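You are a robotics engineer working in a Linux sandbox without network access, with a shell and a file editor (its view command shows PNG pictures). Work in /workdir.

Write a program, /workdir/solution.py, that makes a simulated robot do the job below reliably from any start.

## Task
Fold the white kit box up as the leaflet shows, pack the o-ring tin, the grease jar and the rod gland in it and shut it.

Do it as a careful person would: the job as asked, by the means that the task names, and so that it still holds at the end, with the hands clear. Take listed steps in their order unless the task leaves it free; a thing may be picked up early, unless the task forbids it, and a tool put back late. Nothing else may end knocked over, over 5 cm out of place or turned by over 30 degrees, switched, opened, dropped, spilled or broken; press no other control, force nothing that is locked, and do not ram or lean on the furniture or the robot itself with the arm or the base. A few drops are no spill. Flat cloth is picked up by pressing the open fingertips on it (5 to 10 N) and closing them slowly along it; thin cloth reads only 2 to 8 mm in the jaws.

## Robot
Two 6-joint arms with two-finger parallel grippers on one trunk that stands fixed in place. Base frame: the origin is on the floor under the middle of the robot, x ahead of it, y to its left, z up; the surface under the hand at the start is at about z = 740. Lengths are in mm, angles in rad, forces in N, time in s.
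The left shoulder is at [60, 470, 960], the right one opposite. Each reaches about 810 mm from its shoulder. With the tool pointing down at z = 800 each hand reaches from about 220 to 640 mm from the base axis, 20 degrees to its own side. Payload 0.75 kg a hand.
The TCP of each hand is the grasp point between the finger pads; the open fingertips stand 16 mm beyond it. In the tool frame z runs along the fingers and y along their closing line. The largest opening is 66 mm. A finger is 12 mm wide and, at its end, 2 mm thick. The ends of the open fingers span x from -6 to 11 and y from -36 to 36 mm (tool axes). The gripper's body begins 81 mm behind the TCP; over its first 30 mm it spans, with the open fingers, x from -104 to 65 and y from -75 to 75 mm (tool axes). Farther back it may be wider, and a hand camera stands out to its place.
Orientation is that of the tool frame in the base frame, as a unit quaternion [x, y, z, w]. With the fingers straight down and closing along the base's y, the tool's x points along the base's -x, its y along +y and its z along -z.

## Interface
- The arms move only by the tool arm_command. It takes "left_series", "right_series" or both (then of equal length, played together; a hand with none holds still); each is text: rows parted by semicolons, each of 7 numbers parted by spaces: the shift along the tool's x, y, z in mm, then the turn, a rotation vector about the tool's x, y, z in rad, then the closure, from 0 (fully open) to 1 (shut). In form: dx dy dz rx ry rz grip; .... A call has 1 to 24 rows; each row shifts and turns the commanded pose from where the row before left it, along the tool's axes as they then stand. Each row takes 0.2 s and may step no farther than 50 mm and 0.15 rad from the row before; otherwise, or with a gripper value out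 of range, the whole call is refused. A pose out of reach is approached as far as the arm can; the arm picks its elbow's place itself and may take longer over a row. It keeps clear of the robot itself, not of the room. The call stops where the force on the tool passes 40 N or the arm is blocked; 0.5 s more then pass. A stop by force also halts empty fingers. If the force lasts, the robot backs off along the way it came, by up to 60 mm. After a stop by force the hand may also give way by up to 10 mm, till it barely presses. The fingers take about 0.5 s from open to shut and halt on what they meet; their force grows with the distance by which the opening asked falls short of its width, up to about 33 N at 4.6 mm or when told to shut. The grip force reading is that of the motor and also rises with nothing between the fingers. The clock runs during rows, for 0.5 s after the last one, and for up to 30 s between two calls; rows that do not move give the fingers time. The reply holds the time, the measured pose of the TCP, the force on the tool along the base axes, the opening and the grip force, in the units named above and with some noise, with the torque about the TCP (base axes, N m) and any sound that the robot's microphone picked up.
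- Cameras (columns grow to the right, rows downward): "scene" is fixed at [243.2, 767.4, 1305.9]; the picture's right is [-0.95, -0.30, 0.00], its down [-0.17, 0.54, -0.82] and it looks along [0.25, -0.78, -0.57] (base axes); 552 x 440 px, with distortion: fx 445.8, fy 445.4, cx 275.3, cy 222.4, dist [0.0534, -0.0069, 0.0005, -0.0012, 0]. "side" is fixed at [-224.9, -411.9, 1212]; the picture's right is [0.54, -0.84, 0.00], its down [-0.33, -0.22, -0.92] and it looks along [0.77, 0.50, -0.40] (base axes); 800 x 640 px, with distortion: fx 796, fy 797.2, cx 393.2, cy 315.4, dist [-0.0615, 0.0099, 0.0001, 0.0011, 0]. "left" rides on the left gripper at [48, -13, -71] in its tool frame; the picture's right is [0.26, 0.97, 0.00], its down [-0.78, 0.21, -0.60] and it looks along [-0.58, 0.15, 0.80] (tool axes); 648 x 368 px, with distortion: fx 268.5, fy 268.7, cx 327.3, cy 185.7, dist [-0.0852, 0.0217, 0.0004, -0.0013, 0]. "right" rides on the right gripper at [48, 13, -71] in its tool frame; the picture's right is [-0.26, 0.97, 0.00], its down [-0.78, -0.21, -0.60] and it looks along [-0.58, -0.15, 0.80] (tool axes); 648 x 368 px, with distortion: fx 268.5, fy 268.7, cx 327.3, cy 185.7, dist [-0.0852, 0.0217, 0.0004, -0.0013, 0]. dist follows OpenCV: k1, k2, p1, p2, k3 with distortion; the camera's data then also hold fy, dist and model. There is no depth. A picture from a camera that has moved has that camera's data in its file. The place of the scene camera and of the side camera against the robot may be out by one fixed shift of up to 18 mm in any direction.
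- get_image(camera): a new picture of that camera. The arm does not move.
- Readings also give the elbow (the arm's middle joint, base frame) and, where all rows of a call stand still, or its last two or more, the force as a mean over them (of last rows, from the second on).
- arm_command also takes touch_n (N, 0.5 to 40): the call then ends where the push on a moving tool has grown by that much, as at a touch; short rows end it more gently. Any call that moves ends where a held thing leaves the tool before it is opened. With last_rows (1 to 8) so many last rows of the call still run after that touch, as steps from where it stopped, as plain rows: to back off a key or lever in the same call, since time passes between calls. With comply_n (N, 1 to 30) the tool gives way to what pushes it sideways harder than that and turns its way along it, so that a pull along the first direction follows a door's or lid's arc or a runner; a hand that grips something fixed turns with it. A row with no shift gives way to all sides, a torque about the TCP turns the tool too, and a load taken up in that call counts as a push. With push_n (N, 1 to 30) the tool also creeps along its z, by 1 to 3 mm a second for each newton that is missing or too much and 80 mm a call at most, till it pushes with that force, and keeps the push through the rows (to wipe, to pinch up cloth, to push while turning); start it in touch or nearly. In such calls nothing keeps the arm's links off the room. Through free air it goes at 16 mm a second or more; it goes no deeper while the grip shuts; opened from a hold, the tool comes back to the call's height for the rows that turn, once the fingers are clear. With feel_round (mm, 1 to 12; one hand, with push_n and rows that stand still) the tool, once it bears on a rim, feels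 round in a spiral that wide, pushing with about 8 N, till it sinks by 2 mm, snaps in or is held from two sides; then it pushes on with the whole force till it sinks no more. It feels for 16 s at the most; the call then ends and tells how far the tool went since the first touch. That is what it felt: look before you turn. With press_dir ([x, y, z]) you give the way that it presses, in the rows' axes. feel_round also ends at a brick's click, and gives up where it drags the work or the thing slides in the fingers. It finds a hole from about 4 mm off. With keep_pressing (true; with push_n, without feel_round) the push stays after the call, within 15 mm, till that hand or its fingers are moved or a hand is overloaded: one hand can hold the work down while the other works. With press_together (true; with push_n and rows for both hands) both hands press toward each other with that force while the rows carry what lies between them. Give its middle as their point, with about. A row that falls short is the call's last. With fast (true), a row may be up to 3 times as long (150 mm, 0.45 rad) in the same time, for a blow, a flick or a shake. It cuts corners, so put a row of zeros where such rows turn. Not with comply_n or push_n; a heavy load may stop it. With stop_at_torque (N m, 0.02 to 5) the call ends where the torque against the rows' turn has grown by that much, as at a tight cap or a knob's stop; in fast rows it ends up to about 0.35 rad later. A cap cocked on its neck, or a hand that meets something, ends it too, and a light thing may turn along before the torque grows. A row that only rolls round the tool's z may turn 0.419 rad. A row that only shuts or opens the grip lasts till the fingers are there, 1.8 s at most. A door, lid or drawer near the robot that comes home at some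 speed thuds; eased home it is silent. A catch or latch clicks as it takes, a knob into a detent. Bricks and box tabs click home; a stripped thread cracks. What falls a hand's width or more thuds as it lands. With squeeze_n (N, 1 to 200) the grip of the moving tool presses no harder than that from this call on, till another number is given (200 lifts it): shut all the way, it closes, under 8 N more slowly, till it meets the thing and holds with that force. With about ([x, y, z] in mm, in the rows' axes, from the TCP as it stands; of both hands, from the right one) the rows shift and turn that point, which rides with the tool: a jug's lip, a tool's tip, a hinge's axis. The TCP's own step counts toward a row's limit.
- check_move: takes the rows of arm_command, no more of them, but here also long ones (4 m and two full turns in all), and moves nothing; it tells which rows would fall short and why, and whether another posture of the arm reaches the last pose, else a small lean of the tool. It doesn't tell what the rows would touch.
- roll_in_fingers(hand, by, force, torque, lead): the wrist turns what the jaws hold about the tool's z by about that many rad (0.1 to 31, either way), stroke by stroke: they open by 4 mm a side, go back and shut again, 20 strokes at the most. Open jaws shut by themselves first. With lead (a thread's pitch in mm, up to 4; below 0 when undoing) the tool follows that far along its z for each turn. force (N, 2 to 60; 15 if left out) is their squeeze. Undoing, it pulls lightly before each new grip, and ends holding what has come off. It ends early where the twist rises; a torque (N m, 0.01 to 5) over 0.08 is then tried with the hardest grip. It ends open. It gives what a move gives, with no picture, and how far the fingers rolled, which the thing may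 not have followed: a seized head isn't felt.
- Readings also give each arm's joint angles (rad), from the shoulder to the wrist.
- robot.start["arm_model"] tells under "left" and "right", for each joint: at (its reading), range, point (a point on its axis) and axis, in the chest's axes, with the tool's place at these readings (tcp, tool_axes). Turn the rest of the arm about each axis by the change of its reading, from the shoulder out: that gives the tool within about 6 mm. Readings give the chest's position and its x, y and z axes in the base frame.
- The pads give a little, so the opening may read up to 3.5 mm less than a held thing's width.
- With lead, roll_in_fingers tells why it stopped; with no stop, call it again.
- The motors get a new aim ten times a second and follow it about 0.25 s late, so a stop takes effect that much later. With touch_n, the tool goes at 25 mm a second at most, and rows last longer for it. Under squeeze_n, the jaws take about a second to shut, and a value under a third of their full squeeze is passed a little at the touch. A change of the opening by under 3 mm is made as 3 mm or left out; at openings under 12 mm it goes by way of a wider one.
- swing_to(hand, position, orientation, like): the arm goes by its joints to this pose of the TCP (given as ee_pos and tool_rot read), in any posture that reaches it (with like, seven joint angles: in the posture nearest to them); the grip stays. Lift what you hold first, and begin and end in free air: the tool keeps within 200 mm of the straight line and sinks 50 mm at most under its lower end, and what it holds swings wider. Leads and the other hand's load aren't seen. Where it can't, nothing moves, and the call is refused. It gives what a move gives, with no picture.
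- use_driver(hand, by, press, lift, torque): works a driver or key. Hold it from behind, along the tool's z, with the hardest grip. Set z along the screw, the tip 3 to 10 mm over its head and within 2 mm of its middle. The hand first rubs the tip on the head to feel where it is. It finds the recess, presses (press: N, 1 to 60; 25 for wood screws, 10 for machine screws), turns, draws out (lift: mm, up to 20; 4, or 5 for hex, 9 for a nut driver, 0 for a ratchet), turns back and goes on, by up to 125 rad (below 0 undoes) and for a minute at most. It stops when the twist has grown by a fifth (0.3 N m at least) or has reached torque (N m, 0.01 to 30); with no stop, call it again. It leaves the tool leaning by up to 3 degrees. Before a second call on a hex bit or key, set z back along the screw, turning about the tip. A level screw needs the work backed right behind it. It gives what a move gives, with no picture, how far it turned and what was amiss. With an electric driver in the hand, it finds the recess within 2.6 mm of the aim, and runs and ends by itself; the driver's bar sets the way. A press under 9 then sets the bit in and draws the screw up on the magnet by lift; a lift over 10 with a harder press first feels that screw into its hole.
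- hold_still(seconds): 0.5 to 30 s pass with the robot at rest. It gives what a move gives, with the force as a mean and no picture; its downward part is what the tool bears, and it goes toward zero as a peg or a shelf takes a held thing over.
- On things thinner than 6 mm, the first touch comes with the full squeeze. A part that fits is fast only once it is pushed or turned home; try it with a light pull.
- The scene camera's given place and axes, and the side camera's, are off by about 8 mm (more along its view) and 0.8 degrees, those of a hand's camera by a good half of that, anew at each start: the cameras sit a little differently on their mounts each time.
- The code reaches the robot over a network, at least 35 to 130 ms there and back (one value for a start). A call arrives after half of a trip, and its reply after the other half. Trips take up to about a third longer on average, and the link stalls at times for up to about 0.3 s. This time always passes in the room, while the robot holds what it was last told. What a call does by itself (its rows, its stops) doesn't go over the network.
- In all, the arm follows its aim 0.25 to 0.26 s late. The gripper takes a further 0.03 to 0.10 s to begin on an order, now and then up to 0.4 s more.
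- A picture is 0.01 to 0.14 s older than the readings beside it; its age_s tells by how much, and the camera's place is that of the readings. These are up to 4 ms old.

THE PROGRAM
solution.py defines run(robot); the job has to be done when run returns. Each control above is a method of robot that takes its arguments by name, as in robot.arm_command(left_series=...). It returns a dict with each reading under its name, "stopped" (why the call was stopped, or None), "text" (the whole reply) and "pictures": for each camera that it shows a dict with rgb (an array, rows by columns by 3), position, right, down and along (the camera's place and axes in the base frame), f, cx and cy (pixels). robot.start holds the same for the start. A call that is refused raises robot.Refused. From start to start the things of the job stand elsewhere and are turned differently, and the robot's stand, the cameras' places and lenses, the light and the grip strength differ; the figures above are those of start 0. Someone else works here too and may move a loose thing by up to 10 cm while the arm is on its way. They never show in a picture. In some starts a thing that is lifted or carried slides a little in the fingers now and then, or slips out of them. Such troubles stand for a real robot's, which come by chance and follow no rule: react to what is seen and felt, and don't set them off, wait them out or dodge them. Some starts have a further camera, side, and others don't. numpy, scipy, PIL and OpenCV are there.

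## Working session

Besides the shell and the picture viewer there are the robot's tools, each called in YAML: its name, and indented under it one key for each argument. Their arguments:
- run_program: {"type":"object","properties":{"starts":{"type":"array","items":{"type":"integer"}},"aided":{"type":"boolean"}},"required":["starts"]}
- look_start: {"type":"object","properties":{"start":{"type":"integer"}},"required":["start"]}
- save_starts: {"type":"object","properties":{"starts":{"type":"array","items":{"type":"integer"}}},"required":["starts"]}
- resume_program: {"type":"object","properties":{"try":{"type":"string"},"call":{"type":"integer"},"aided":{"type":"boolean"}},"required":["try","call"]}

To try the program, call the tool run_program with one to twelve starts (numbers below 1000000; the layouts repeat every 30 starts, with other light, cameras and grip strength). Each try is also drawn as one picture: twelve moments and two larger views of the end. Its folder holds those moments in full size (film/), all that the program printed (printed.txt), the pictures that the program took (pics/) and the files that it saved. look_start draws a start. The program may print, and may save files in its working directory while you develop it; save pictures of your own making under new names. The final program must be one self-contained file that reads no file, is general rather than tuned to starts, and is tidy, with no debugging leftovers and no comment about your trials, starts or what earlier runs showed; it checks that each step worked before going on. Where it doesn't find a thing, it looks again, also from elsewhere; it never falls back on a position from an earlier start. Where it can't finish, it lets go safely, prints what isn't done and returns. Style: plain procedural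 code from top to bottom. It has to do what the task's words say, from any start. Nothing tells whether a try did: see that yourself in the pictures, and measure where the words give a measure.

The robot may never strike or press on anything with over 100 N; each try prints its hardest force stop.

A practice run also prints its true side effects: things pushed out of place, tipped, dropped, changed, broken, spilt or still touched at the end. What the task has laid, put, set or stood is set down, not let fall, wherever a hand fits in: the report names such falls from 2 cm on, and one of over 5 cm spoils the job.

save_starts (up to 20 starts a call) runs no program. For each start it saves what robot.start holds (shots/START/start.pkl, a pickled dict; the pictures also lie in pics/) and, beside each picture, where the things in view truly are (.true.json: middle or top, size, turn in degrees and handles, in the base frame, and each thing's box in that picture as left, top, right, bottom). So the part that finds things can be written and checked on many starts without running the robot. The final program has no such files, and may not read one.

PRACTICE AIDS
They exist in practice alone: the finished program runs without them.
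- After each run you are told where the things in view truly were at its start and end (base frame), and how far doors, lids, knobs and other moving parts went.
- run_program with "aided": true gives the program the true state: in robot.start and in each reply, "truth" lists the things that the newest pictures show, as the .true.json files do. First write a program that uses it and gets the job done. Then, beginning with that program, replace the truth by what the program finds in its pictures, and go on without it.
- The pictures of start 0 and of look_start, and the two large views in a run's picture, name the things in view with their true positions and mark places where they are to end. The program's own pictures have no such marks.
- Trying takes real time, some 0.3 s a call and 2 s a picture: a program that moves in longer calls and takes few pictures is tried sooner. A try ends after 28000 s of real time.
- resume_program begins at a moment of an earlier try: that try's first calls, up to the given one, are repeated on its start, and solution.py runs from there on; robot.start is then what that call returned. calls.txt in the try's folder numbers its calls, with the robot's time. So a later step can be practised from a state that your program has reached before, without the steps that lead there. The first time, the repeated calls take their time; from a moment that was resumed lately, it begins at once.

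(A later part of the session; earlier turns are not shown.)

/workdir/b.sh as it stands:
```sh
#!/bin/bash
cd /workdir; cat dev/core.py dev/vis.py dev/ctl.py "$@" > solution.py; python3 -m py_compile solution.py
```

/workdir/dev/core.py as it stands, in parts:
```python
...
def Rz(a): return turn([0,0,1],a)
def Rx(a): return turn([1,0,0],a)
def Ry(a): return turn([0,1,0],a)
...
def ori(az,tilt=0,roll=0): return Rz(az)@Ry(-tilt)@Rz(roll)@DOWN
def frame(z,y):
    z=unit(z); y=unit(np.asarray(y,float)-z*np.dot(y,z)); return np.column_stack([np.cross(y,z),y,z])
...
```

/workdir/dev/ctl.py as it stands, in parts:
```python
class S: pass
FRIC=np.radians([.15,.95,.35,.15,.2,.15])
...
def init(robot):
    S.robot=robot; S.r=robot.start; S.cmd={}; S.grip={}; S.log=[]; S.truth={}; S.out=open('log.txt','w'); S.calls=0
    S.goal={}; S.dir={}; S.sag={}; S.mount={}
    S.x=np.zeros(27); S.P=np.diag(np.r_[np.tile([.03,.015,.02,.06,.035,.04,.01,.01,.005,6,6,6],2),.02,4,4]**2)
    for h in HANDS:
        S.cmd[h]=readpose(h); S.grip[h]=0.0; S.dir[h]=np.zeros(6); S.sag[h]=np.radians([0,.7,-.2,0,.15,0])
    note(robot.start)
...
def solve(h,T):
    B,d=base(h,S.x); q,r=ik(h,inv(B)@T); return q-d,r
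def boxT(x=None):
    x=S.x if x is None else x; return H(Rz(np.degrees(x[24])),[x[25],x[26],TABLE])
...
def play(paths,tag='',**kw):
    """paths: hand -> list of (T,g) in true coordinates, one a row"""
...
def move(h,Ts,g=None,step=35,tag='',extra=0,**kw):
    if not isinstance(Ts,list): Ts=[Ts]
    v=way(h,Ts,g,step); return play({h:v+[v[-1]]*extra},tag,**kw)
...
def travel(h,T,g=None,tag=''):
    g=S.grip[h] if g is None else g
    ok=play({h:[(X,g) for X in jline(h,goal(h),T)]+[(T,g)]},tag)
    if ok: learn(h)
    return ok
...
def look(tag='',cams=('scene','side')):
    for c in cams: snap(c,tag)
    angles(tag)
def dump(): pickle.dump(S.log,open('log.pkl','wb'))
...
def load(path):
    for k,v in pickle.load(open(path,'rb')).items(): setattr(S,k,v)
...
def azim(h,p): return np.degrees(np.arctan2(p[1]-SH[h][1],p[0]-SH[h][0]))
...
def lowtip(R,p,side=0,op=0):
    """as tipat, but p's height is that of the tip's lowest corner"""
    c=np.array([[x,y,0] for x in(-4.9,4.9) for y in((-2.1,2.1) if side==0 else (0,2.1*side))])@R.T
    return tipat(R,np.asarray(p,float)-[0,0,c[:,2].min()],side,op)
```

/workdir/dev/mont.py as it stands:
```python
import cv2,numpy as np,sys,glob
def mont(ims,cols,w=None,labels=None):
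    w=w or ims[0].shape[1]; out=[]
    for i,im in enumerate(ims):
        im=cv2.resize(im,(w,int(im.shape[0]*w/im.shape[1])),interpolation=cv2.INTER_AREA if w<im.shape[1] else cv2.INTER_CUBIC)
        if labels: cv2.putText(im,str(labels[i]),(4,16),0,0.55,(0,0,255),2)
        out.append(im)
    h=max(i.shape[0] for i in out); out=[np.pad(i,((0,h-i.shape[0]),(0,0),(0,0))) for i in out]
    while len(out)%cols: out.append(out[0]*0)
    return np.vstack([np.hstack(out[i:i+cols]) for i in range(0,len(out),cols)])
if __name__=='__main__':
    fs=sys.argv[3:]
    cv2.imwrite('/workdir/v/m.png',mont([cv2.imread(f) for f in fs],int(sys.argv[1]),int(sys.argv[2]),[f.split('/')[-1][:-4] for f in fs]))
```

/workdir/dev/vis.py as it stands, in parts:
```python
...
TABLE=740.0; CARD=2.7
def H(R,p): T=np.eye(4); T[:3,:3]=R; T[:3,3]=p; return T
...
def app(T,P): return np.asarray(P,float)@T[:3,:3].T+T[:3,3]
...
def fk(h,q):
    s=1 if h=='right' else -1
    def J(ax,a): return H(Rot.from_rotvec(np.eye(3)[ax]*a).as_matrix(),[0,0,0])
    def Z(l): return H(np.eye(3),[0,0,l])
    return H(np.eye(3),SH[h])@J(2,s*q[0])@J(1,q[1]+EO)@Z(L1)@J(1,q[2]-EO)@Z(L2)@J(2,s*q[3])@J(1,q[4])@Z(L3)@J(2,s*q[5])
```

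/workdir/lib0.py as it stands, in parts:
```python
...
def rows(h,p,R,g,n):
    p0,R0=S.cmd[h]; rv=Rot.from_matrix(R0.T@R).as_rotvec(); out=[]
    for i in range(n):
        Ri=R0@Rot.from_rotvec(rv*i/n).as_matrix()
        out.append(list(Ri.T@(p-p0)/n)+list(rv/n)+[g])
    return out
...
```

```bash
cd /workdir && cat dev/ctl.py && cat dev/e3.py
```

```text
class S: pass
FRIC=np.radians([.15,.95,.35,.15,.2,.15])
def log(*a):
    print(*a,file=S.out,flush=True)
def joints(h): return np.array(S.r[h+'_joint angles'])[[0,1,3,4,5,6]]
def readpose(h): return H(Rot.from_quat(S.r[h+'_tool_rot']).as_matrix(),S.r[h+'_ee_pos'])
def init(robot):
    S.robot=robot; S.r=robot.start; S.cmd={}; S.grip={}; S.log=[]; S.truth={}; S.out=open('log.txt','w'); S.calls=0
    S.goal={}; S.dir={}; S.sag={}; S.mount={}
    S.x=np.zeros(27); S.P=np.diag(np.r_[np.tile([.03,.015,.02,.06,.035,.04,.01,.01,.005,6,6,6],2),.02,4,4]**2)
    for h in HANDS:
        S.cmd[h]=readpose(h); S.grip[h]=0.0; S.dir[h]=np.zeros(6); S.sag[h]=np.radians([0,.7,-.2,0,.15,0])
    note(robot.start)
def note(r):
    for t in r.get('truth') or []: S.truth[t['name'].replace('white kit box ','')]=t
def base(h,x):
    k=12*(h=='right'); return H(np.eye(3),SH[h])@nudge(x[k+6:k+12])@H(np.eye(3),-SH[h]),x[k:k+6]
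def tool(h,q=None,x=None):
    B,d=base(h,S.x if x is None else x); return B@fk(h,(joints(h) if q is None else q)+d)
def solve(h,T):
    B,d=base(h,S.x); q,r=ik(h,inv(B)@T); return q-d,r
def boxT(x=None):
    x=S.x if x is None else x; return H(Rz(np.degrees(x[24])),[x[25],x[26],TABLE])
def txt(rs): return '; '.join(' '.join('%.5f'%v for v in r) for r in rs)
def line(A,B,step=35,rstep=.11):
    rv=Rot.from_matrix(A[:3,:3].T@B[:3,:3]).as_rotvec(); d=B[:3,3]-A[:3,3]
    n=int(max(1,np.ceil(np.linalg.norm(d)/step),np.ceil(np.linalg.norm(rv)/rstep)))
    return [H(A[:3,:3]@Rot.from_rotvec(rv*i/n).as_matrix(),A[:3,3]+d*i/n) for i in range(1,n+1)]
def goal(h): return S.goal.get(h) if h in S.goal else tool(h)
def play(paths,tag='',**kw):
    """paths: hand -> list of (T,g) in true coordinates, one a row"""
    n=max(len(v) for v in paths.values()); cmds={}
    for h,v in paths.items():
        v=v+[v[-1]]*(n-len(v)); q0=solve(h,goal(h))[0]; out=[]
        for T,g in v:
            q,d=solve(h,T)
            if d>590 or abs(q[5])>3 or abs(q[3])>3: log('!! far',h,T[:3,3],d,q*57.3)
            if d>604 or abs(q[5])>3.05: raise RuntimeError('far')
            S.dir[h]=np.clip(S.dir[h]+(q-q0)/np.radians(.15),-1,1); q0=q
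            out.append((fk(h,q-S.sag[h]+FRIC*S.dir[h]),g))
        cmds[h]=out; S.goal[h]=v[-1][0]
    rows={h:[] for h in paths}; at=dict(S.cmd)
    for i in range(n):
        k=max(len(line(at[h],cmds[h][i][0],49,.148)) for h in paths)
        for h in paths:
            A=at[h]; B,g=cmds[h][i]; rv=Rot.from_matrix(A[:3,:3].T@B[:3,:3]).as_rotvec()/k
            for j in range(k): rows[h].append([*((A[:3,:3]@Rot.from_rotvec(rv*j).as_matrix()).T@(B[:3,3]-A[:3,3])/k),*rv,g])
            at[h]=B; S.grip[h]=g
    S.cmd=at; ok=True; S.heard=[]
    for i in range(0,len(rows[h]),24):
        S.r=S.robot.arm_command(**{h+'_series':txt(rows[h][i:i+24]) for h in paths},**kw); S.calls+=1
        extra=[l for l in S.r['text'].split('\n') if not l.startswith(('left_','right_','time_s','chest','left joints','right joints','truth','stops so far'))]
        if extra: log('   >>',extra)
        if S.r['stopped'] or 'out of reach' in S.r['text']:
            ok=False
            for h in paths: show(h,'stopped'); S.cmd[h]=readpose(h); S.goal[h]=tool(h); S.dir[h]*=0
            break
    for h in paths: show(h,tag)
    return ok
def show(h,tag=''):
    T=tool(h); G=goal(h); B=boxT()
    log('#%d'%S.calls,tag,h[0],'t=%.1f'%S.r['time_s'],'box',app(inv(B),T[:3,3]),'err',B[:3,:3].T@(T[:3,3]-G[:3,3]),'dq',(joints(h)-solve(h,G)[0])*57.3,'F',S.r[h+'_wrist_force'],'op',S.r[h+'_opening'],S.r[h+'_grip_force'])
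def way(h,Ts,g=None,step=35):
    A=goal(h); out=[]
    for B in Ts:
        if isinstance(B,tuple): B,g=B
        out+=[(T,S.grip[h] if g is None else g) for T in line(A,B,step)]; A=B
    return out
def move(h,Ts,g=None,step=35,tag='',extra=0,**kw):
    if not isinstance(Ts,list): Ts=[Ts]
    v=way(h,Ts,g,step); return play({h:v+[v[-1]]*extra},tag,**kw)
def jline(h,A,B):
    qa,qb=solve(h,A)[0],solve(h,B)[0]; n=int(max(1,np.ceil(max(abs(qb-qa)/[.07,.07,.09,.11,.11,.12]))))
    return [tool(h,qa+(qb-qa)*i/n) for i in range(1,n+1)]
def learn(h):
    k=abs(S.dir[h])>.99; S.sag[h]+=0.4*k*(joints(h)-solve(h,goal(h))[0])
def travel(h,T,g=None,tag=''):
    g=S.grip[h] if g is None else g
    ok=play({h:[(X,g) for X in jline(h,goal(h),T)]+[(T,g)]},tag)
    if ok: learn(h)
    return ok
def snap(cam,tag=''):
    r=S.robot.get_image(camera=cam); note(r); S.calls+=1
    c=r['pictures'][cam]
    S.log.append(dict(tag=tag,cam=cam,pic=dict(c),truth=r.get('truth'),x=S.x.copy(),mount=dict(S.mount),read={k:v for k,v in S.r.items() if k not in('pictures','truth')}))
    return c
def angles(tag=''):
    b=S.truth['white kit box']
    log('   [%s] #%d'%(tag,S.calls),b['centre'],b['yaw'],b['tilt'],{n:t['now'] for n,t in S.truth.items() if abs(t.get('now',0))>0.5})
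def look(tag='',cams=('scene','side')):
    for c in cams: snap(c,tag)
    angles(tag)
def dump(): pickle.dump(S.log,open('log.pkl','wb'))
def save(name):
    pickle.dump({k:v for k,v in vars(S).items() if k not in('robot','log','out','r') and not k.startswith('__')},open(name+'.pkl','wb')); log('saved',name,'at call',S.calls)
def load(path):
    for k,v in pickle.load(open(path,'rb')).items(): setattr(S,k,v)
def calib_view(h,c,M):
    f=lambda x:inv(boxT(x))@tool(h,None,x)@S.mount[h]
    T0=f(S.x); J=np.array([diff(T0,f(S.x+d))/1e-4 for d in np.eye(len(S.x))*1e-4]).T
    Q=np.diag([.002]*3+[.5]*3)**2; C=J@S.P@J.T+Q; W=np.linalg.inv(C); sg=np.sqrt(C[0,0]+C[1,1])
    mask=finger_mask(c,S.mount[h],S.r[h+'_opening']); best=None
    starts=[np.zeros(6)]+([s*np.linalg.cholesky(C)[:,k]*1.3 for k in range(3) for s in(1,-1)] if sg>.025 else [])
    for d in starts:
        T,A,r,res=fit_view(c,T0@nudge(d),M,W,mask,(30,20,12,8,4,3) if sg>.025 else (12,8,4,3)); sc=(abs(r)<1).sum()
        if best is None or sc>best[0]: best=(sc,T,A,len(r))
    sc,T,A,n=best
    z=diff(T0,T); z=np.linalg.solve(A+W*1e-3,(A+W)@z) if len(starts)==1 else z
    Rm=np.linalg.inv(A+W*1e-3)*2+Q; Sg=J@S.P@J.T+Rm; chi=z@np.linalg.solve(Sg,z)
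    log('   calib',h,sc,n,'z',z*[57.3,57.3,57.3,1,1,1],'chi %.1f'%chi)
    if sc<40 or chi>60: return False
    qg=solve(h,goal(h))[0]
    K=S.P@J.T@np.linalg.inv(Sg); S.x=S.x+K@z; S.P=S.P-K@J@S.P; S.goal[h]=tool(h,qg); return True
def fit_reach(h,p,R,dmax=565):
    p=np.array(p,float)
    while ik(h,H(R,p))[1]>dmax: p=p+unit((SH[h]-p)*[1,1,0])*5
    return H(R,p)
def azim(h,p): return np.degrees(np.arctan2(p[1]-SH[h][1],p[0]-SH[h][0]))
def park(h): return H(ori(0),[330,400 if h=='left' else -400,1000])
def calibrate():
    b=S.truth['white kit box']; S.x[24:27]=np.radians(b['yaw']),*b['centre'][:2]; S.P[24:,24:]=np.diag([.005,.4,.4])**2
    M=blank()
    for h in HANDS:
        S.mount[h],qual=fit_mount(h,S.r['pictures'][h] if S.r.get('pictures') else S.robot.start['pictures'][h],66); log(h,qual)
    for h,s in(('left',1),('right',-1)):
        if h=='right': travel('left',park('left'))
        else: travel('right',park('right'))
        for b,az,tilt,roll in [([-60,0,220],0,0,0),([-40,-40,120],0,10,45),([30,0,110],0,40,110),([0,0,150],0,10,0),([0,30,110],0,35,-110),([-80,0,110],40,30,0),([-60,s*100,130],-20,-10,-30)]:
            p=app(boxT(),b); travel(h,fit_reach(h,p,ori(azim(h,p)+az*s,tilt,s*roll))); calib_view(h,snap(h),M)
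    travel('right',park('right'))
    log(S.x*np.r_[np.tile([57.3]*9+[1]*3,2),57.3,1,1],S.sag['left']*57.3,S.sag['right']*57.3)
def tipat(R,p,side=0,op=0,x=2.8):
    """tool pose (box frame R,p) with a fingertip at p"""
    return boxT()@H(R,np.asarray(p,float)-R@[x,side*op/2,16.07])
def lowtip(R,p,side=0,op=0):
    """as tipat, but p's height is that of the tip's lowest corner"""
    c=np.array([[x,y,0] for x in(-4.9,4.9) for y in((-2.1,2.1) if side==0 else (0,2.1*side))])@R.T
    return tipat(R,np.asarray(p,float)-[0,0,c[:,2].min()],side,op)
def run(robot):
    init(robot)
    try:
        calibrate(); save('cal')
        B=boxT(); yaw=np.degrees(S.x[24])
        # right hand holds the base
        R=ori(azim('right',B[:3,3])-yaw,35,0)
        travel('right',lowtip(R,[-20,-55,100]),1.0); move('right',lowtip(R,[-20,-55,10]),tag='hover')
        move('right',lowtip(R,[-20,-55,-12]),step=8,tag='press')
        # left hand lifts the far side with the inner face of its outer finger
        R=Ry(10)@Rx(-25)@frame([0,0,-1],[1,0,0])
        log(solve('left',lowtip(R,[155,50,0],1,66)))
        travel('left',lowtip(R,[156,50,100],1,66),0.); move('left',lowtip(R,[156,50,10],1,66),tag='hover')
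        move('left',lowtip(R,[156,50,-3],1,66),step=5,tag='down'); look('down',('left','scene','side'))
        move('left',lowtip(R,[145,50,-3],1,66),step=3,tag='in'); look('in',('left','side'))
        for a in(10,20,35,50,70,90):
            r=48; t=np.radians(a)
            move('left',lowtip(R,[96.5+r*np.cos(t),50,r*np.sin(t)],1,66),step=4,tag='a%d'%a); look('a%d'%a,('left','side'))
        move('left',lowtip(R,[130,50,110],1,66)); look('end')
    finally: dump()
```

View /workdir/start0/pics/000_scene.png

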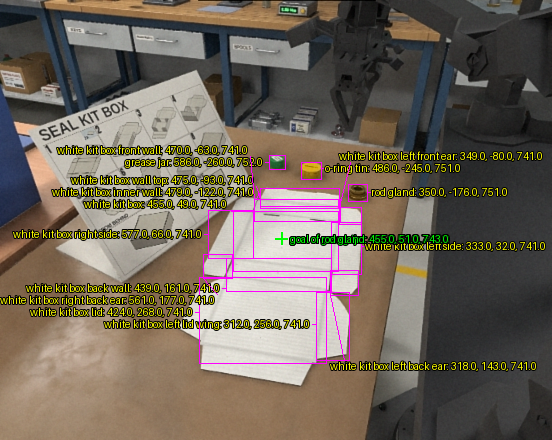

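View /workdir/start0/pics/000_side.png

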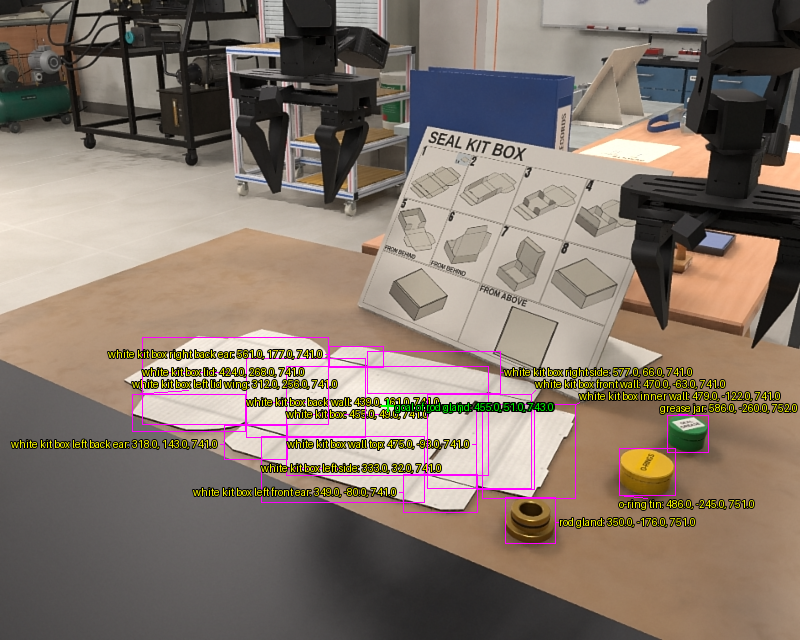

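```bash
cd /workdir && ls v runs runs/006_start14 && cat runs/006_start14/log.txt | cut -c1-260 | tail -50; cat shots/0/pics/000_scene.true.json | head -80
```

```text
runs:
003_start0
004_start11
005_start0
005_start12
005_start26
005_start7
006_start14

runs/006_start14:
cal.pkl
calls.txt
film
film.png
log.pkl
log.txt
pics
printed.txt
solution.py

v:
a.png
b.png
kin.pkl
leaf.png
m.png
scenes0.png
scenes1.png
top_raw.png
#8  l t=16.0 box [  5.3   6.7 150.7] err [5.3 6.7 0.7] dq [-0.  -0.1  0.1 -3.   0.1  3.2] F [-8.9, 9.6, -0.6] op 66.0 0.0
   calib left 199 201 z [ 0.1 -0.  -0.1 -0.1 -0.3 -0. ] chi 0.7
#10  l t=20.1 box [  0.5  29.6 111.6] err [ 0.5 -0.4  1.6] dq [ 0.  -0.2  0.1 -1.3 -0.3  0.9] F [9.0, -7.9, -5.4] op 66.0 0.2
   calib left 160 160 z [ 0.3 -0.2 -0.1  0.8 -0.4  0.5] chi 3.9
#13  l t=27.4 box [-75.9  -0.8 113.6] err [ 4.1 -0.8  3.6] dq [-0.3 -0.3  0.  -1.7 -0.3  1.5] F [2.1, 0.0, -6.5] op 66.0 0.0
   calib left 219 219 z [-0.1 -0.1  0.2  0.7 -0.6  0.2] chi 1.6
#15  l t=32.2 box [-58.3 101.1 128.9] err [ 1.7  1.1 -1.1] dq [ 0.1  0.2 -0.  -0.8 -0.2  1.2] F [-9.7, 6.7, -0.1] op 66.0 0.0
   calib left 267 268 z [ 0.4 -0.  -0.1 -0.5  0.8  0.3] chi 6.4
#17  l t=36.7 box [-58.3 227.1 260.5] err [-2.1  1.1  0.5] dq [-0.3 -0.4  0.3  0.3  0.2 -0. ] F [10.0, -4.1, 0.5] op 66.0 0.1
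#18  r t=40.3 box [-133.2 -158.2  217.3] err [ 0.9  0.4 -2.7] dq [ 0.1  0.4 -0.2 -0.6 -0.   0.2] F [-9.9, -23.2, -7.2] op 66.0 0.0
   calib right 406 406 z [ 0.5 -1.1  1.  -0.9  2.   1.1] chi 0.5
#20  r t=43.1 box [ -76.7 -116.5  119.8] err [ 3.2 -1.5 -0.2] dq [-0.2  0.3 -0.5 -0.4  0.5 -0.2] F [-2.1, -3.0, 3.6] op 66.0 0.0
   calib right 213 213 z [-0.1 -0.1  0.1 -0.3 -1.1  0.6] chi 1.7
#22  r t=46.0 box [  0.  -49.5 104.9] err [-1.3 -2.6 -5.1] dq [ 0.   0.1  0.5 -0.3  0.3  0.2] F [-6.0, -8.1, 4.0] op 66.0 0.1
   calib right 154 155 z [ 0.3  0.1  0.1  1.   0.5 -0.9] chi 4.2
#24  r t=50.1 box [ -71.8 -125.5  144. ] err [-0.8  1.  -6. ] dq [ 0.2  0.8 -0.4 -0.3  0.   0.5] F [2.4, 5.0, -7.8] op 66.0 0.0
   calib right 310 310 z [ 0.   0.2 -0.  -1.  -0.7 -0.3] chi 2.5
#26  r t=54.2 box [-36.5 -39.7 115.4] err [1.3 0.8 5.4] dq [ 0.1 -0.3 -0.3 -0.7  0.2  0.1] F [-5.5, -11.3, 5.2] op 66.0 0.1
   calib right 266 266 z [-0.   0.2  0.   0.7 -0.7  1.3] chi 7.3
#29  r t=60.7 box [-102.   -54.2  109.9] err [ 2.   0.8 -0.1] dq [-0.   0.2 -0.3 -0.5 -0.1 -0.1] F [3.2, 9.2, -5.1] op 66.0 0.1
   calib right 244 245 z [ 0.2  0.3 -0.  -0.8 -1.8 -0.4] chi 5.1
#31  r t=64.8 box [-102.8 -179.9  127.9] err [ 0.7 -1.1 -2.1] dq [-0.1  0.   0.4  0.  -0.3 -0.1] F [7.4, 16.0, -3.5] op 66.0 0.0
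   calib right 257 261 z [ 0.   0.1  0.  -0.5 -0.4 -0.6] chi 1.7
#33  r t=68.9 box [ -86.6 -570.3  263.3] err [-3.6  3.3  3.3] dq [ 0.1 -1.7  0.9  1.  -0.7 -0.2] F [13.5, 3.7, 5.3] op 66.0 0.0
[  0.3  -0.3   0.7  -2.1   0.1  -2.   -0.3   0.   -0.    2.5  -2.5  -1.8   0.1   0.    0.4   0.4  -0.2   1.6  -0.5  -0.5  -0.    4.6  -0.9   2.7   1.9 394.  176. ] [-0.1  0.   0.1  0.6 -0.  -0.5] [-0.   0.3  0.1 -0.   0.   0. ]
saved cal at call 33
#34  r t=72.9 box [-23.3 -64.5 114.4] err [ 0.1 -3.4 -3.2] dq [-0.1 -0.2  0.9 -0.5 -0.3 -0. ] F [-10.1, -20.5, 2.7] op 0.0 26.0
#35 hover r t=74.0 box [-21.9 -61.8  25.3] err [ 1.5 -0.7 -2.2] dq [-0.1  0.6 -1.  -0.6  1.1  0.3] F [-11.0, -20.6, 6.0] op 0.0 25.5
#36 press r t=75.4 box [-19.1 -54.5  20.9] err [ 4.3  6.5 15.3] dq [ 0.  -0.7 -1.3 -0.7  0.7  0.4] F [-9.0, -16.6, 14.5] op 0.0 25.9
(array([ 0.3,  0.8,  1.3,  0.6,  1. , -1.5]), np.float64(505.80206841153034))
#37  l t=79.0 box [125.2  54.5 118.7] err [-1.   0.3 -4.9] dq [ 0.1  0.6 -0.2 -0.2  0.2  0.4] F [-16.1, 4.8, 1.1] op 66.0 0.0
#38 hover l t=80.2 box [125.7  52.7  32.7] err [-0.5 -1.5 -1. ] dq [ 0.2  0.4 -0.7 -0.4  0.6  0.5] F [3.7, -0.1, 3.9] op 66.0 0.2
#39 down l t=81.3 box [125.   52.9  23. ] err [-1.2 -1.4  2.4] dq [ 0.2 -0.  -0.6 -0.5  1.   0.7] F [-13.7, 6.6, 11.6] op 65.5 0.0
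   [down] #42 [397.0, 183.0, 741.0] 2.0 0 {}
#43 in l t=83.0 box [121.1  55.2  22.5] err [5.8 0.9 1.9] dq [-0.2  0.1 -0.8 -0.5 -0.1  0.1] F [22.1, -4.4, -3.7] op 66.0 0.4
   [in] #45 [396.0, 184.0, 741.0] 2.0 0 {}
#46 a10 l t=84.4 box [117.6  59.1  27.6] err [ 3.6  4.8 -4.3] dq [-0.4  0.5 -0.2 -0.6 -0.6  0.1] F [21.0, -1.9, -9.9] op 66.0 0.4
   [a10] #48 [393.0, 185.0, 741.0] 4.0 0 {'right side': 4.8}
#49 a20 l t=85.8 box [109.8  54.2  35.1] err [-2.  -0.1 -4.9] dq [ 0.2  0.5 -0.  -0.4 -0.1  0.1] F [16.5, -4.5, -7.6] op 66.0 0.0
   [a20] #51 [392.0, 186.0, 741.0] 4.0 0 {'right side': 0.6}
#52 a35 l t=87.3 box [103.6  54.7  45.7] err [-2.5  0.4 -5.5] dq [ 0.2  0.5  0.1 -0.3 -0.1 -0.1] F [15.7, -4.7, -7.9] op 66.0 0.1
   [a35] #54 [392.0, 186.0, 741.0] 4.0 0 {'right side': 0.6}
#55 a50 l t=88.9 box [96.3 54.8 55.3] err [-1.3  0.5 -5.1] dq [ 0.1  0.7 -0.2 -0.4  0.1  0.1] F [15.8, -4.5, -6.3] op 66.0 0.0
   [a50] #57 [392.0, 186.0, 741.0] 4.0 0 {'right side': 0.6}
#58 a70 l t=90.6 box [82.1 54.1 65.7] err [-1.1 -0.2 -3. ] dq [ 0.1  0.5 -0.3 -0.3  0.3  0.5] F [17.1, -4.5, -5.7] op 66.0 0.1
   [a70] #60 [392.0, 186.0, 741.0] 4.0 0 {'right side': 0.6}
#61 a90 l t=92.3 box [65.9 54.2 68.7] err [-0.8 -0.  -3. ] dq [ 0.1  0.5 -0.3 -0.2  0.3  0.3] F [14.8, -4.5, -5.8] op 66.0 0.0
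   [a90] #63 [392.0, 186.0, 741.0] 4.0 0 {'right side': 0.6}
#64  l t=93.7 box [ 97.7  54.2 127.9] err [-2.6 -0.1 -5.8] dq [ 0.3  0.3  0.6 -0.3 -0.5  0.5] F [-0.8, -0.6, -6.9] op 66.0 0.1
   [end] #66 [393.0, 186.0, 741.0] 4.0 0 {'right side': 0.6}
{"time_s": 0.0, "things": [{"name": "white kit box", "centre": [455.0, 49.0, 741.0], "size": [193.0, 173.0, 3.0], "yaw": 8.0, "tilt": 0, "foot_top_z": [740.0, 743.0], "box": [233, 211, 338, 271]}, {"name": "o-ring tin", "centre": [486.0, -245.0, 751.0], "size": [53.0, 53.0, 23.0], "yaw": 2.0, "tilt": 0, "foot_top_z": [740.0, 763.0], "box": [301, 162, 321, 179]}, {"name": "white kit box inside", "top": [455.0, 51.0, 743.0], "size": [166.0, 136.0], "yaw": 8.0}, {"name": "grease jar", "centre": [586.0, -260.0, 752.0], "size": [41.0, 41.0, 24.0], "yaw": -37.0, "tilt": 0, "foot_top_z": [740.0, 764.0], "box": [269, 155, 285, 169]}, {"name": "rod gland", "centre": [350.0, -176.0, 751.0], "size": [45.0, 45.0, 22.0], "yaw": -132.0, "tilt": 0, "foot_top_z": [740.0, 762.0], "box": [348, 184, 367, 201]}, {"name": "white kit box left side", "centre": [333.0, 32.0, 741.0], "moves": "turns", "axis": [-0.14, 0.99, 0.0], "pivot": [359.0, 36.0, 741.0], "now": 0.0, "shut_open": [90.0, 0.0], "box": [331, 222, 361, 274]}, {"name": "white kit box left back ear", "centre": [318.0, 143.0, 741.0], "handles": [[325.0, 167.0, 741.0]], "moves": "turns", "axis": [0.99, 0.14, 0.0], "pivot": [321.0, 114.0, 741.0], "now": 0.0, "shut_open": [90.0, 0.0], "box": [330, 270, 358, 295]}, {"name": "white kit box inner wall", "centre": [479.0, -122.0, 741.0], "handles": [[481.0, -140.0, 741.0]], "moves": "turns", "axis": [-0.99, -0.14, 0.0], "pivot": [475.0, -96.0, 741.0], "now": -0.0, "shut_open": [90.0, 0.0], "box": [260, 188, 339, 206]}, {"name": "white kit box back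 wall", "centre": [439.0, 161.0, 741.0], "moves": "turns", "axis": [0.99, 0.14, 0.0], "pivot": [443.0, 135.0, 741.0], "now": -0.0, "shut_open": [90.0, 0.0], "box": [226, 258, 331, 291]}, {"name": "white kit box left front ear", "centre": [349.0, -80.0, 741.0], "handles": [[362.0, -101.0, 741.0]], "moves": "turns", "axis": [-0.99, -0.14, 0.0], "pivot": [344.0, -51.0, 741.0], "now": -0.0, "shut_open": [90.0, 0.0], "box": [339, 207, 361, 224]}, {"name": "white kit box wall top", "centre": [475.0, -93.0, 741.0], "moves": "turns", "axis": [-0.99, -0.14, 0.0], "pivot": [474.0, -89.0, 741.0], "now": -0.0, "shut_open": [90.0, 0.0], "box": [260, 199, 338, 208]}, {"name": "white kit box left lid wing", "centre": [312.0, 256.0, 741.0], "handles": [[295.0, 266.0, 741.0]], "moves": "turns", "axis": [-0.14, 0.99, 0.0], "pivot": [333.0, 255.0, 741.0], "now": 0.0, "shut_open": [90.0, 0.0], "box": [316, 292, 349, 360]}, {"name": "white kit box front wall", "centre": [470.0, -63.0, 741.0], "moves": "turns", "axis": [-0.99, -0.14, 0.0], "pivot": [467.0, -37.0, 741.0], "now": -0.0, "shut_open": [90.0, 0.0], "box": [254, 199, 340, 221]}, {"name": "white kit box lid", "centre": [424.0, 268.0, 741.0], "moves": "turns", "axis": [0.99, 0.14, 0.0], "pivot": [436.0, 187.0, 741.0], "now": 0.0, "shut_open": [90.0, 0.0], "box": [199, 277, 326, 363]}, {"name": "white kit box right side", "centre": [577.0, 66.0, 741.0], "moves": "turns", "axis": [0.14, -0.99, 0.0], "pivot": [550.0, 62.0, 741.0], "now": 0.0, "shut_open": [90.0, 0.0], "box": [208, 210, 253, 258]}, {"name": "white kit box right back ear", "centre": [561.0, 177.0, 741.0], "handles": [[554.0, 199.0, 741.0]], "moves": "turns", "axis": [0.99, 0.14, 0.0], "pivot": [566.0, 148.0, 741.0], "now": 0.0, "shut_open": [90.0, 0.0], "box": [203, 254, 232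, 278]}]}
```

View /workdir/v/leaf.png

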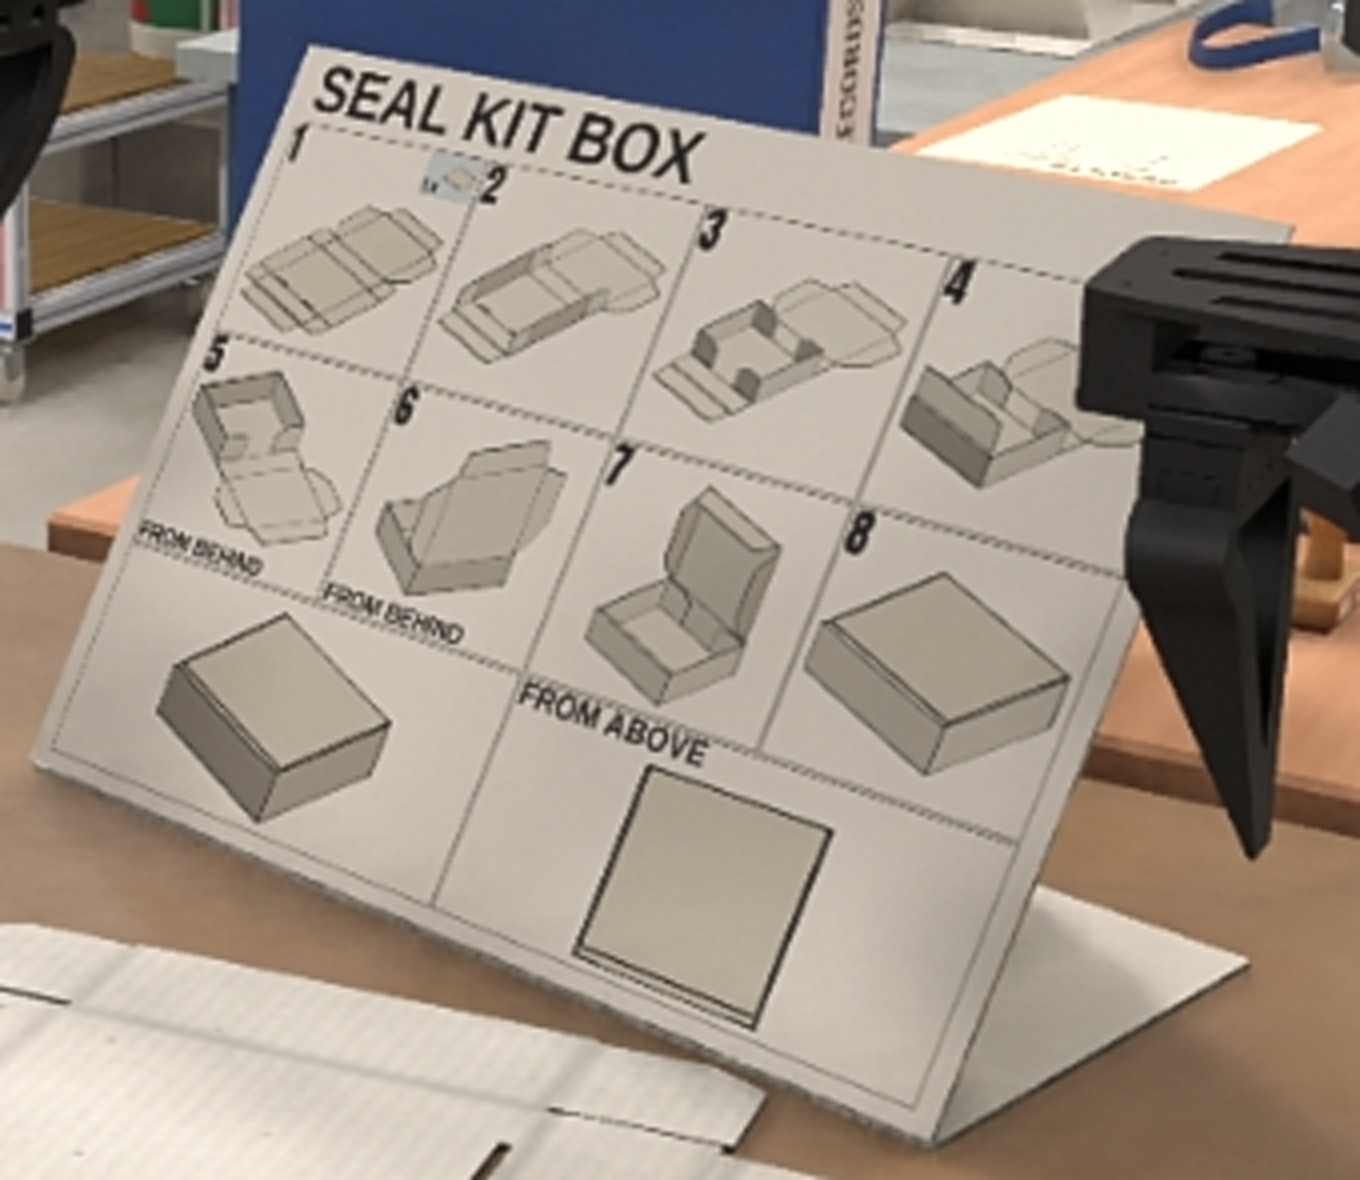

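View /workdir/runs/006_start14/film.png

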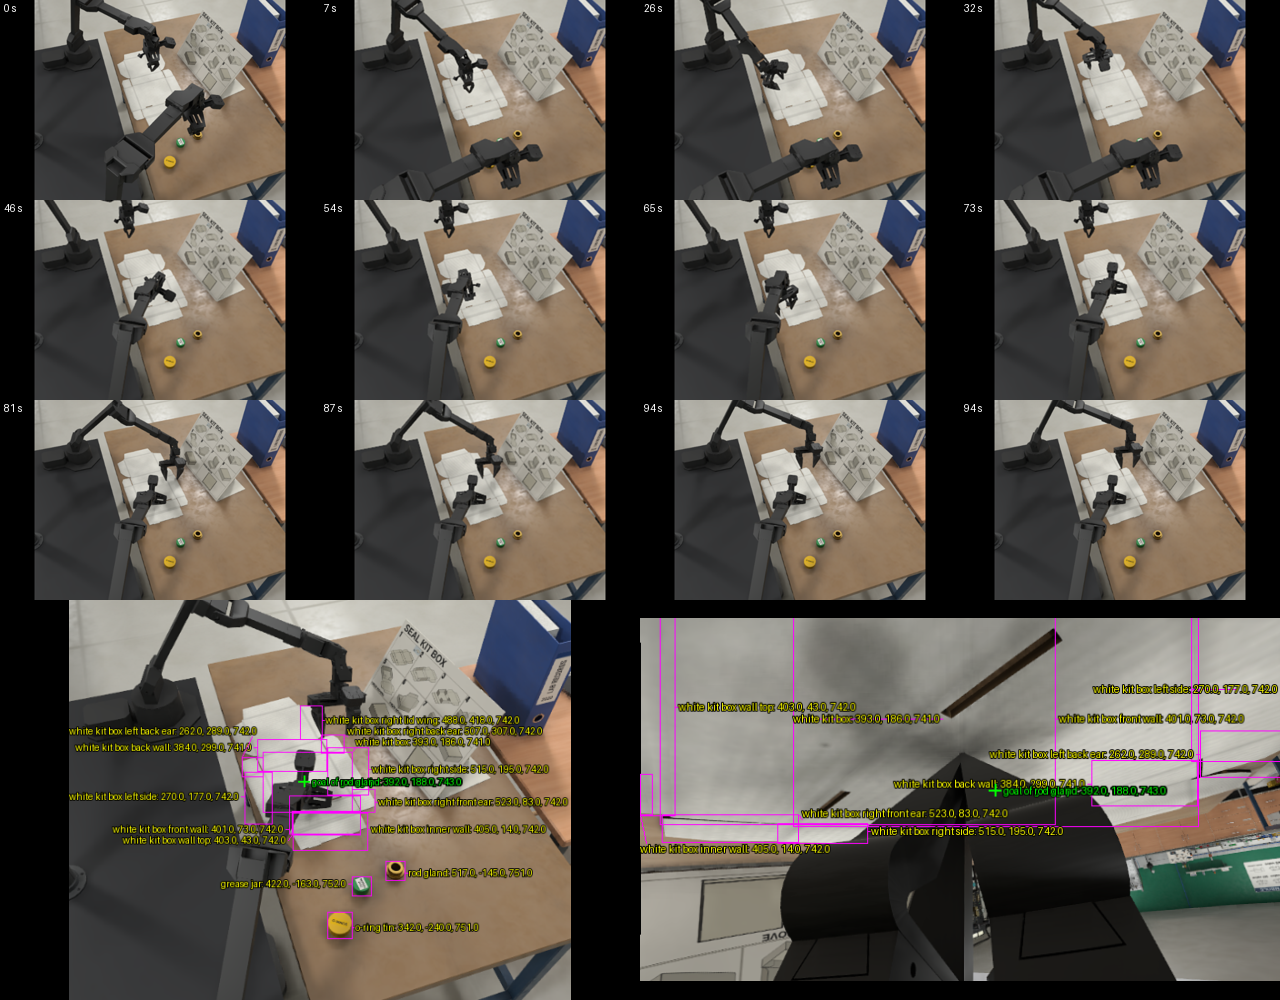

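```bash
cd /workdir && python3 - <<'E'
import re
s=open('dev/ctl.py').read()
s=s.replace("""        for T,g in v:
            q,d=solve(h,T)""","""        for T,g,*F in v:
            q,d=solve(h,T)""")
s=s.replace("out.append((fk(h,q-S.sag[h]+FRIC*S.dir[h]),g))","out.append((fk(h,q-S.sag[h]+FRIC*S.dir[h]+(jac(h,q).T@F[0]/STIFF if F else 0)),g))")
s=s.replace("def log(*a):","""STIFF=np.array([43,265,227,10,37,10.4])*1e3
def jac(h,q,p=(2.8,0,16)):
    a=app(fk(h,q),p); return np.array([(app(fk(h,q+d),p)-a)/1e-5 for d in np.eye(6)*1e-5]).T
def log(*a):""")
s=s.replace("        extra=[l for l","        S.data.append({k:v for k,v in S.r.items() if k not in('pictures','truth','text')}|{'cmd':dict(S.cmd),'last':i+24>=len(rows[h])})\n        extra=[l for l")
s=s.replace("S.goal={}; S.dir={}","S.data=[]; S.goal={}; S.dir={}")
s=s.replace("def dump(): pickle.dump(S.log,open('log.pkl','wb'))","def dump(): pickle.dump(S.log,open('log.pkl','wb')); pickle.dump(S.data,open('data.pkl','wb'))")
open('dev/ctl.py','w').write(s)
E
cat > dev/e4.py <<'E'
def tb():
    b=S.truth['white kit box']; return H(Rz(b['yaw']),[*b['centre'][:2],TABLE])
def run(robot):
    init(robot)
    try:
        load('/workdir/runs/006_start14/cal.pkl')
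        B=boxT(); yaw=np.degrees(S.x[24]); W=B[:3,:3]
        R=ori(azim('right',B[:3,3])-yaw,35,0)
        travel('right',lowtip(R,[-20,-10,100]),1.0); move('right',lowtip(R,[-20,-10,10]),tag='hover')
        T=lowtip(R,[-20,-10,2]); move('right',T,step=3,tag='touch')
        play({'right':[(T,1.,np.array([0,0,-f])) for f in(5,10,15,20)]},'press'); look('press')
        R=Ry(10)@Rx(-25)@frame([0,0,-1],[1,0,0])
        y=10
        travel('left',lowtip(R,[156,y,100],1,66),0.); move('left',lowtip(R,[156,y,10],1,66),tag='hover')
        T=lowtip(R,[156,y,0],1,66); move('left',T,step=3,tag='down')
        play({'left':[(lowtip(R,[x,y,0],1,66),0.,np.array([0,0,-2])) for x in(156,154,152,150,149)]},'in')
        play({'left':[(lowtip(R,[149,y,0],1,66),0.,W@[-f,0,-1]) for f in(2,4,6,8)]},'push'); look('in',('left','side'))
        a0=0
        for a in(5,10,20,35,50):
            r=52.5; P=[]
            for t in np.radians(np.linspace(a0,a,4)[1:]):
                P.append((lowtip(R,[96.5+r*np.cos(t),y,r*np.sin(t)],1,66),0.,W@([-8*np.cos(t),0,-8*np.sin(t)]+2*np.array([-np.sin(t),0,np.cos(t)]))))
            play({'left':P},'a%d'%a); look('a%d'%a,('left','side')); a0=a
        move('left',lowtip(R,[170,y,50],1,66)); look('end'); S.robot.hold_still(seconds=10); look('end')
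    finally: dump()
E
./b.sh dev/e4.py
```

```text
(no output)
```

resume_program:
  try: "006_start14"
  call: 33
  aided: true

```text
start 14: the program ran to its end; ended at 105 s after 34 calls; force stops 0; side effects: kit box is still touched; picture: runs/007_start14/film.png
truly, at the start (base frame, mm): white kit box middle [394.0, 176.0, 741.0], turned 2.0 degrees; o-ring tin middle [342.0, -240.0, 751.0], turned -35.0 degrees; white kit box inside top [394.0, 178.0, 743.0], turned 2.0 degrees; grease jar middle [422.0, -163.0, 752.0], turned 94.0 degrees; rod gland middle [517.0, -145.0, 751.0], turned 100.0 degrees; white kit box front wall middle [397.0, 63.0, 741.0], turned to -0.0 degrees (shut 90.0, open 0.0); white kit box left side middle [271.0, 173.0, 741.0], turned to 0.0 degrees (shut 90.0, open 0.0); white kit box back wall middle [390.0, 289.0, 741.0], turned to -0.0 degrees (shut 90.0, open 0.0); white kit box right side middle [517.0, 180.0, 741.0], turned to 0.0 degrees (shut 90.0, open 0.0); white kit box wall top middle [398.0, 33.0, 741.0], turned to -0.0 degrees (shut 90.0, open 0.0); white kit box left front ear middle [274.0, 60.0, 741.0], turned to -0.0 degrees (shut 90.0, open 0.0); white kit box left back ear middle [267.0, 285.0, 741.0], turned to 0.0 degrees (shut 90.0, open 0.0); white kit box inner wall middle [399.0, 4.0, 741.0], turned to -0.0 degrees (shut 90.0, open 0.0); white kit box right front ear middle [520.0, 67.0, 741.0], turned to -0.0 degrees (shut 90.0, open 0.0); white kit box right back ear middle [513.0, 292.0, 741.0], turned to 0.0 degrees (shut 90.0, open 0.0); white kit box lid middle [387.0, 397.0, 741.0], turned to 0.0 degrees (shut 90.0, open 0.0)
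truly, at the end (base frame, mm): white kit box middle [378.0, 174.0, 741.0], turned -1.0 degrees; o-ring tin middle [342.0, -240.0, 751.0], turned -35.0 degrees; white kit box inside top [378.0, 175.0, 743.0], turned -1.0 degrees; grease jar middle [422.0, -163.0, 752.0], turned 94.0 degrees; rod gland middle [517.0, -145.0, 751.0], turned 100.0 degrees; white kit box right side middle [501.0, 172.0, 746.0], turned to 8.9 degrees (shut 90.0, open 0.0); white kit box front wall middle [376.0, 60.0, 742.0], turned to 0.0 degrees (shut 90.0, open 0.0); white kit box left side middle [255.0, 176.0, 742.0], turned to 0.3 degrees (shut 90.0, open 0.0); white kit box right back ear middle [503.0, 284.0, 746.0], turned to 0.0 degrees (shut 90.0, open 0.0); white kit box back wall middle [380.0, 287.0, 741.0], turned to 0.0 degrees (shut 90.0, open 0.0); white kit box wall top middle [376.0, 30.0, 742.0], turned to -0.0 degrees (shut 90.0, open 0.0); white kit box left front ear middle [253.0, 63.0, 742.0], turned to 0.2 degrees (shut 90.0, open 0.0); white kit box right front ear middle [499.0, 59.0, 746.0], turned to 0.2 degrees (shut 90.0, open 0.0); white kit box inner wall middle [375.0, 1.0, 742.0], turned to -0.0 degrees (shut 90.0, open 0.0); white kit box left back ear middle [257.0, 288.0, 742.0], turned to 0.0 degrees (shut 90.0, open 0.0); leaflet middle [751.0, 239.0, 873.0], turned -80.0 degrees
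truly, parts that move: white kit box front wall turns from 90 (shut) to 0 (open) degrees: -0 at the start, -0 to 0.1 on the way, 0 at the end; white kit box left side turns from 90 (shut) to 0 (open) degrees: 0 at the start, 0 to 0.3 on the way, 0.3 at the end; white kit box back wall turns from 90 (shut) to 0 (open) degrees: -0 at the start, -0 to -0 on the way, 0 at the end; white kit box right side turns from 90 (shut) to 0 (open) degrees: 0 at the start, 0 to 31.3 on the way, 8.9 at the end; white kit box wall top turns from 90 (shut) to 0 (open) degrees: -0 at the start, -0 to -0 on the way, -0 at the end; white kit box left front ear turns from 90 (shut) to 0 (open) degrees: -0 at the start, -0 to 0.2 on the way, 0.2 at the end; white kit box left back ear turns from 90 (shut) to 0 (open) degrees: 0 at the start, 0 to 0 on the way, 0 at the end; white kit box inner wall turns from 90 (shut) to 0 (open) degrees: -0 at the start, -0 to -0 on the way, -0 at the end
```

```bash
cd /workdir && cat runs/007_start14/log.txt | cut -c1-260; ls runs/007_start14/pics; python3 dev/mont.py 3 640 $(ls runs/007_start14/pics/*_left.png | tail -6)
```

```text
#34  r t=73.5 box [-20.8 -20.7 111.5] err [ 2.5 -4.7 -6.1] dq [-0.2 -0.1  1.1 -0.5 -0.3 -0.3] F [-14.0, -28.3, 2.4] op 0.0 25.4
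#35 hover r t=74.6 box [-22.2 -16.3  26.1] err [ 1.2 -0.2 -1.5] dq [-0.   0.8 -1.6 -0.4  1.4  0.1] F [-13.6, -27.3, 6.0] op 0.0 25.8
#36 touch r t=75.8 box [-21.1 -14.1  22.1] err [2.3 1.9 2.6] dq [-0.   0.8 -2.1 -0.4  1.3  0. ] F [-5.6, -11.2, 5.3] op 0.0 25.7
   >> ['right hand out of reach, approached as far as the arm can: row 3 (row 3: joint 2 at its end (1 is at the shoulder); short by 9.0 mm and 0.017 rad)']
#37 stopped r t=77.0 box [-23.4 -17.1  20.5] err [-0.  -1.   0.9] dq [ 0.   0.1 -0.6 -0.4  1.2  0.5] F [14.1, 28.1, 12.7] op 0.0 26.2
#37 press r t=77.0 box [-23.4 -17.1  20.5] err [0. 0. 0.] dq [ 0.  0. -0.  0. -0.  0.] F [14.1, 28.1, 12.7] op 0.0 26.2
   [press] #39 [392.0, 173.0, 741.0] 2.0 0 {}
#40  l t=80.7 box [124.5  13.9 119.2] err [-1.7 -0.3 -4.4] dq [ 0.3  0.4 -0.  -0.7  0.   0.5] F [-16.5, 7.3, 1.9] op 66.0 0.1
#41 hover l t=81.9 box [123.9  11.9  32. ] err [-2.4 -2.4 -1.6] dq [ 0.4  0.2 -0.  -0.1  0.1  0.4] F [4.7, -0.2, 3.6] op 66.0 0.0
#42 down l t=83.3 box [123.5  12.5  23.9] err [-2.8 -1.7  0.3] dq [ 0.3 -0.   0.1 -0.   0.4  0.3] F [-6.8, 3.0, 8.6] op 65.5 0.0
#43 in l t=84.9 box [121.2  13.4  23.2] err [ 1.9 -0.9 -0.4] dq [ 0.2  0.3 -0.7 -0.7  0.1  0. ] F [19.3, -6.6, -3.2] op 66.0 0.1
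#44 push l t=86.3 box [111.1  10.7  24. ] err [-8.1 -3.6  0.3] dq [ 0.9 -0.1 -0.  -1.   1.3  0.3] F [23.6, 1.6, -4.7] op 66.0 0.2
   [in] #46 [385.0, 173.0, 741.0] 0.0 0 {}
#47 a5 l t=87.6 box [106.8   8.1  26.1] err [-12.2  -6.2  -2.1] dq [1.  0.3 0.1 0.1 1.7 0.1] F [23.5, 2.0, -8.2] op 66.0 0.4
   [a5] #49 [381.0, 173.0, 741.0] -1.0 0 {'right side': 2.6}
#50 a10 l t=88.9 box [107.2   7.8  31.3] err [-11.2  -6.5  -1.4] dq [ 1.   0.3 -0.1 -0.   1.7  0.3] F [30.8, -1.5, -7.7] op 66.0 0.3
   [a10] #52 [380.0, 173.0, 741.0] -1.0 0 {'right side': 7.4}
#53 a20 l t=90.4 box [103.4   8.   37.3] err [-12.7  -6.2  -4.3] dq [ 1.2  0.6 -0.2 -0.6  1.7  0.5] F [29.4, -0.6, -8.4] op 66.0 0.1
   [a20] #55 [378.0, 173.0, 741.0] -1.0 0 {'right side': 14.1}
#56 a35 l t=91.7 box [97.2  8.7 51.6] err [-12.5  -5.5  -2.2] dq [ 1.3  0.1  0.1 -1.1  1.5  0. ] F [27.0, -2.8, -4.6] op 66.0 0.2
   [a35] #58 [378.0, 173.0, 741.0] -1.0 0 {'right side': 31.2}
#59 a50 l t=93.0 box [72.5  4.4 47.6] err [-28.   -9.9 -16.2] dq [ 2.7  1.5  0.5 -1.7  2.4  0.3] F [16.4, -7.6, -6.8] op 66.0 0.0
   [a50] #61 [378.0, 173.0, 741.0] -1.0 0 {'right side': 8.9}
#62  l t=94.2 box [137.4  14.1  71.4] err [-2.9 -0.2 -2.3] dq [ 0.1  0.2  0.1 -0.1  0.3  0.3] F [-18.7, 7.1, 3.1] op 66.0 0.2
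   [end] #64 [378.0, 173.0, 741.0] -1.0 0 {'right side': 8.9}
   [end] #66 [378.0, 174.0, 741.0] -1.0 0 {'right side': 8.9}
049_scene.json
049_scene.png
050_side.json
050_side.png
057_left.json
057_left.png
058_side.json
058_side.png
060_left.json
060_left.png
061_side.json
061_side.png
064_left.json
064_left.png
065_side.json
065_side.png
067_left.json
067_left.png
068_side.json
068_side.png
070_left.json
070_left.png
071_side.json
071_side.png
073_left.json
073_left.png
074_side.json
074_side.png
077_scene.json
077_scene.png
078_side.json
078_side.png
081_scene.json
081_scene.png
082_side.json
082_side.png
```

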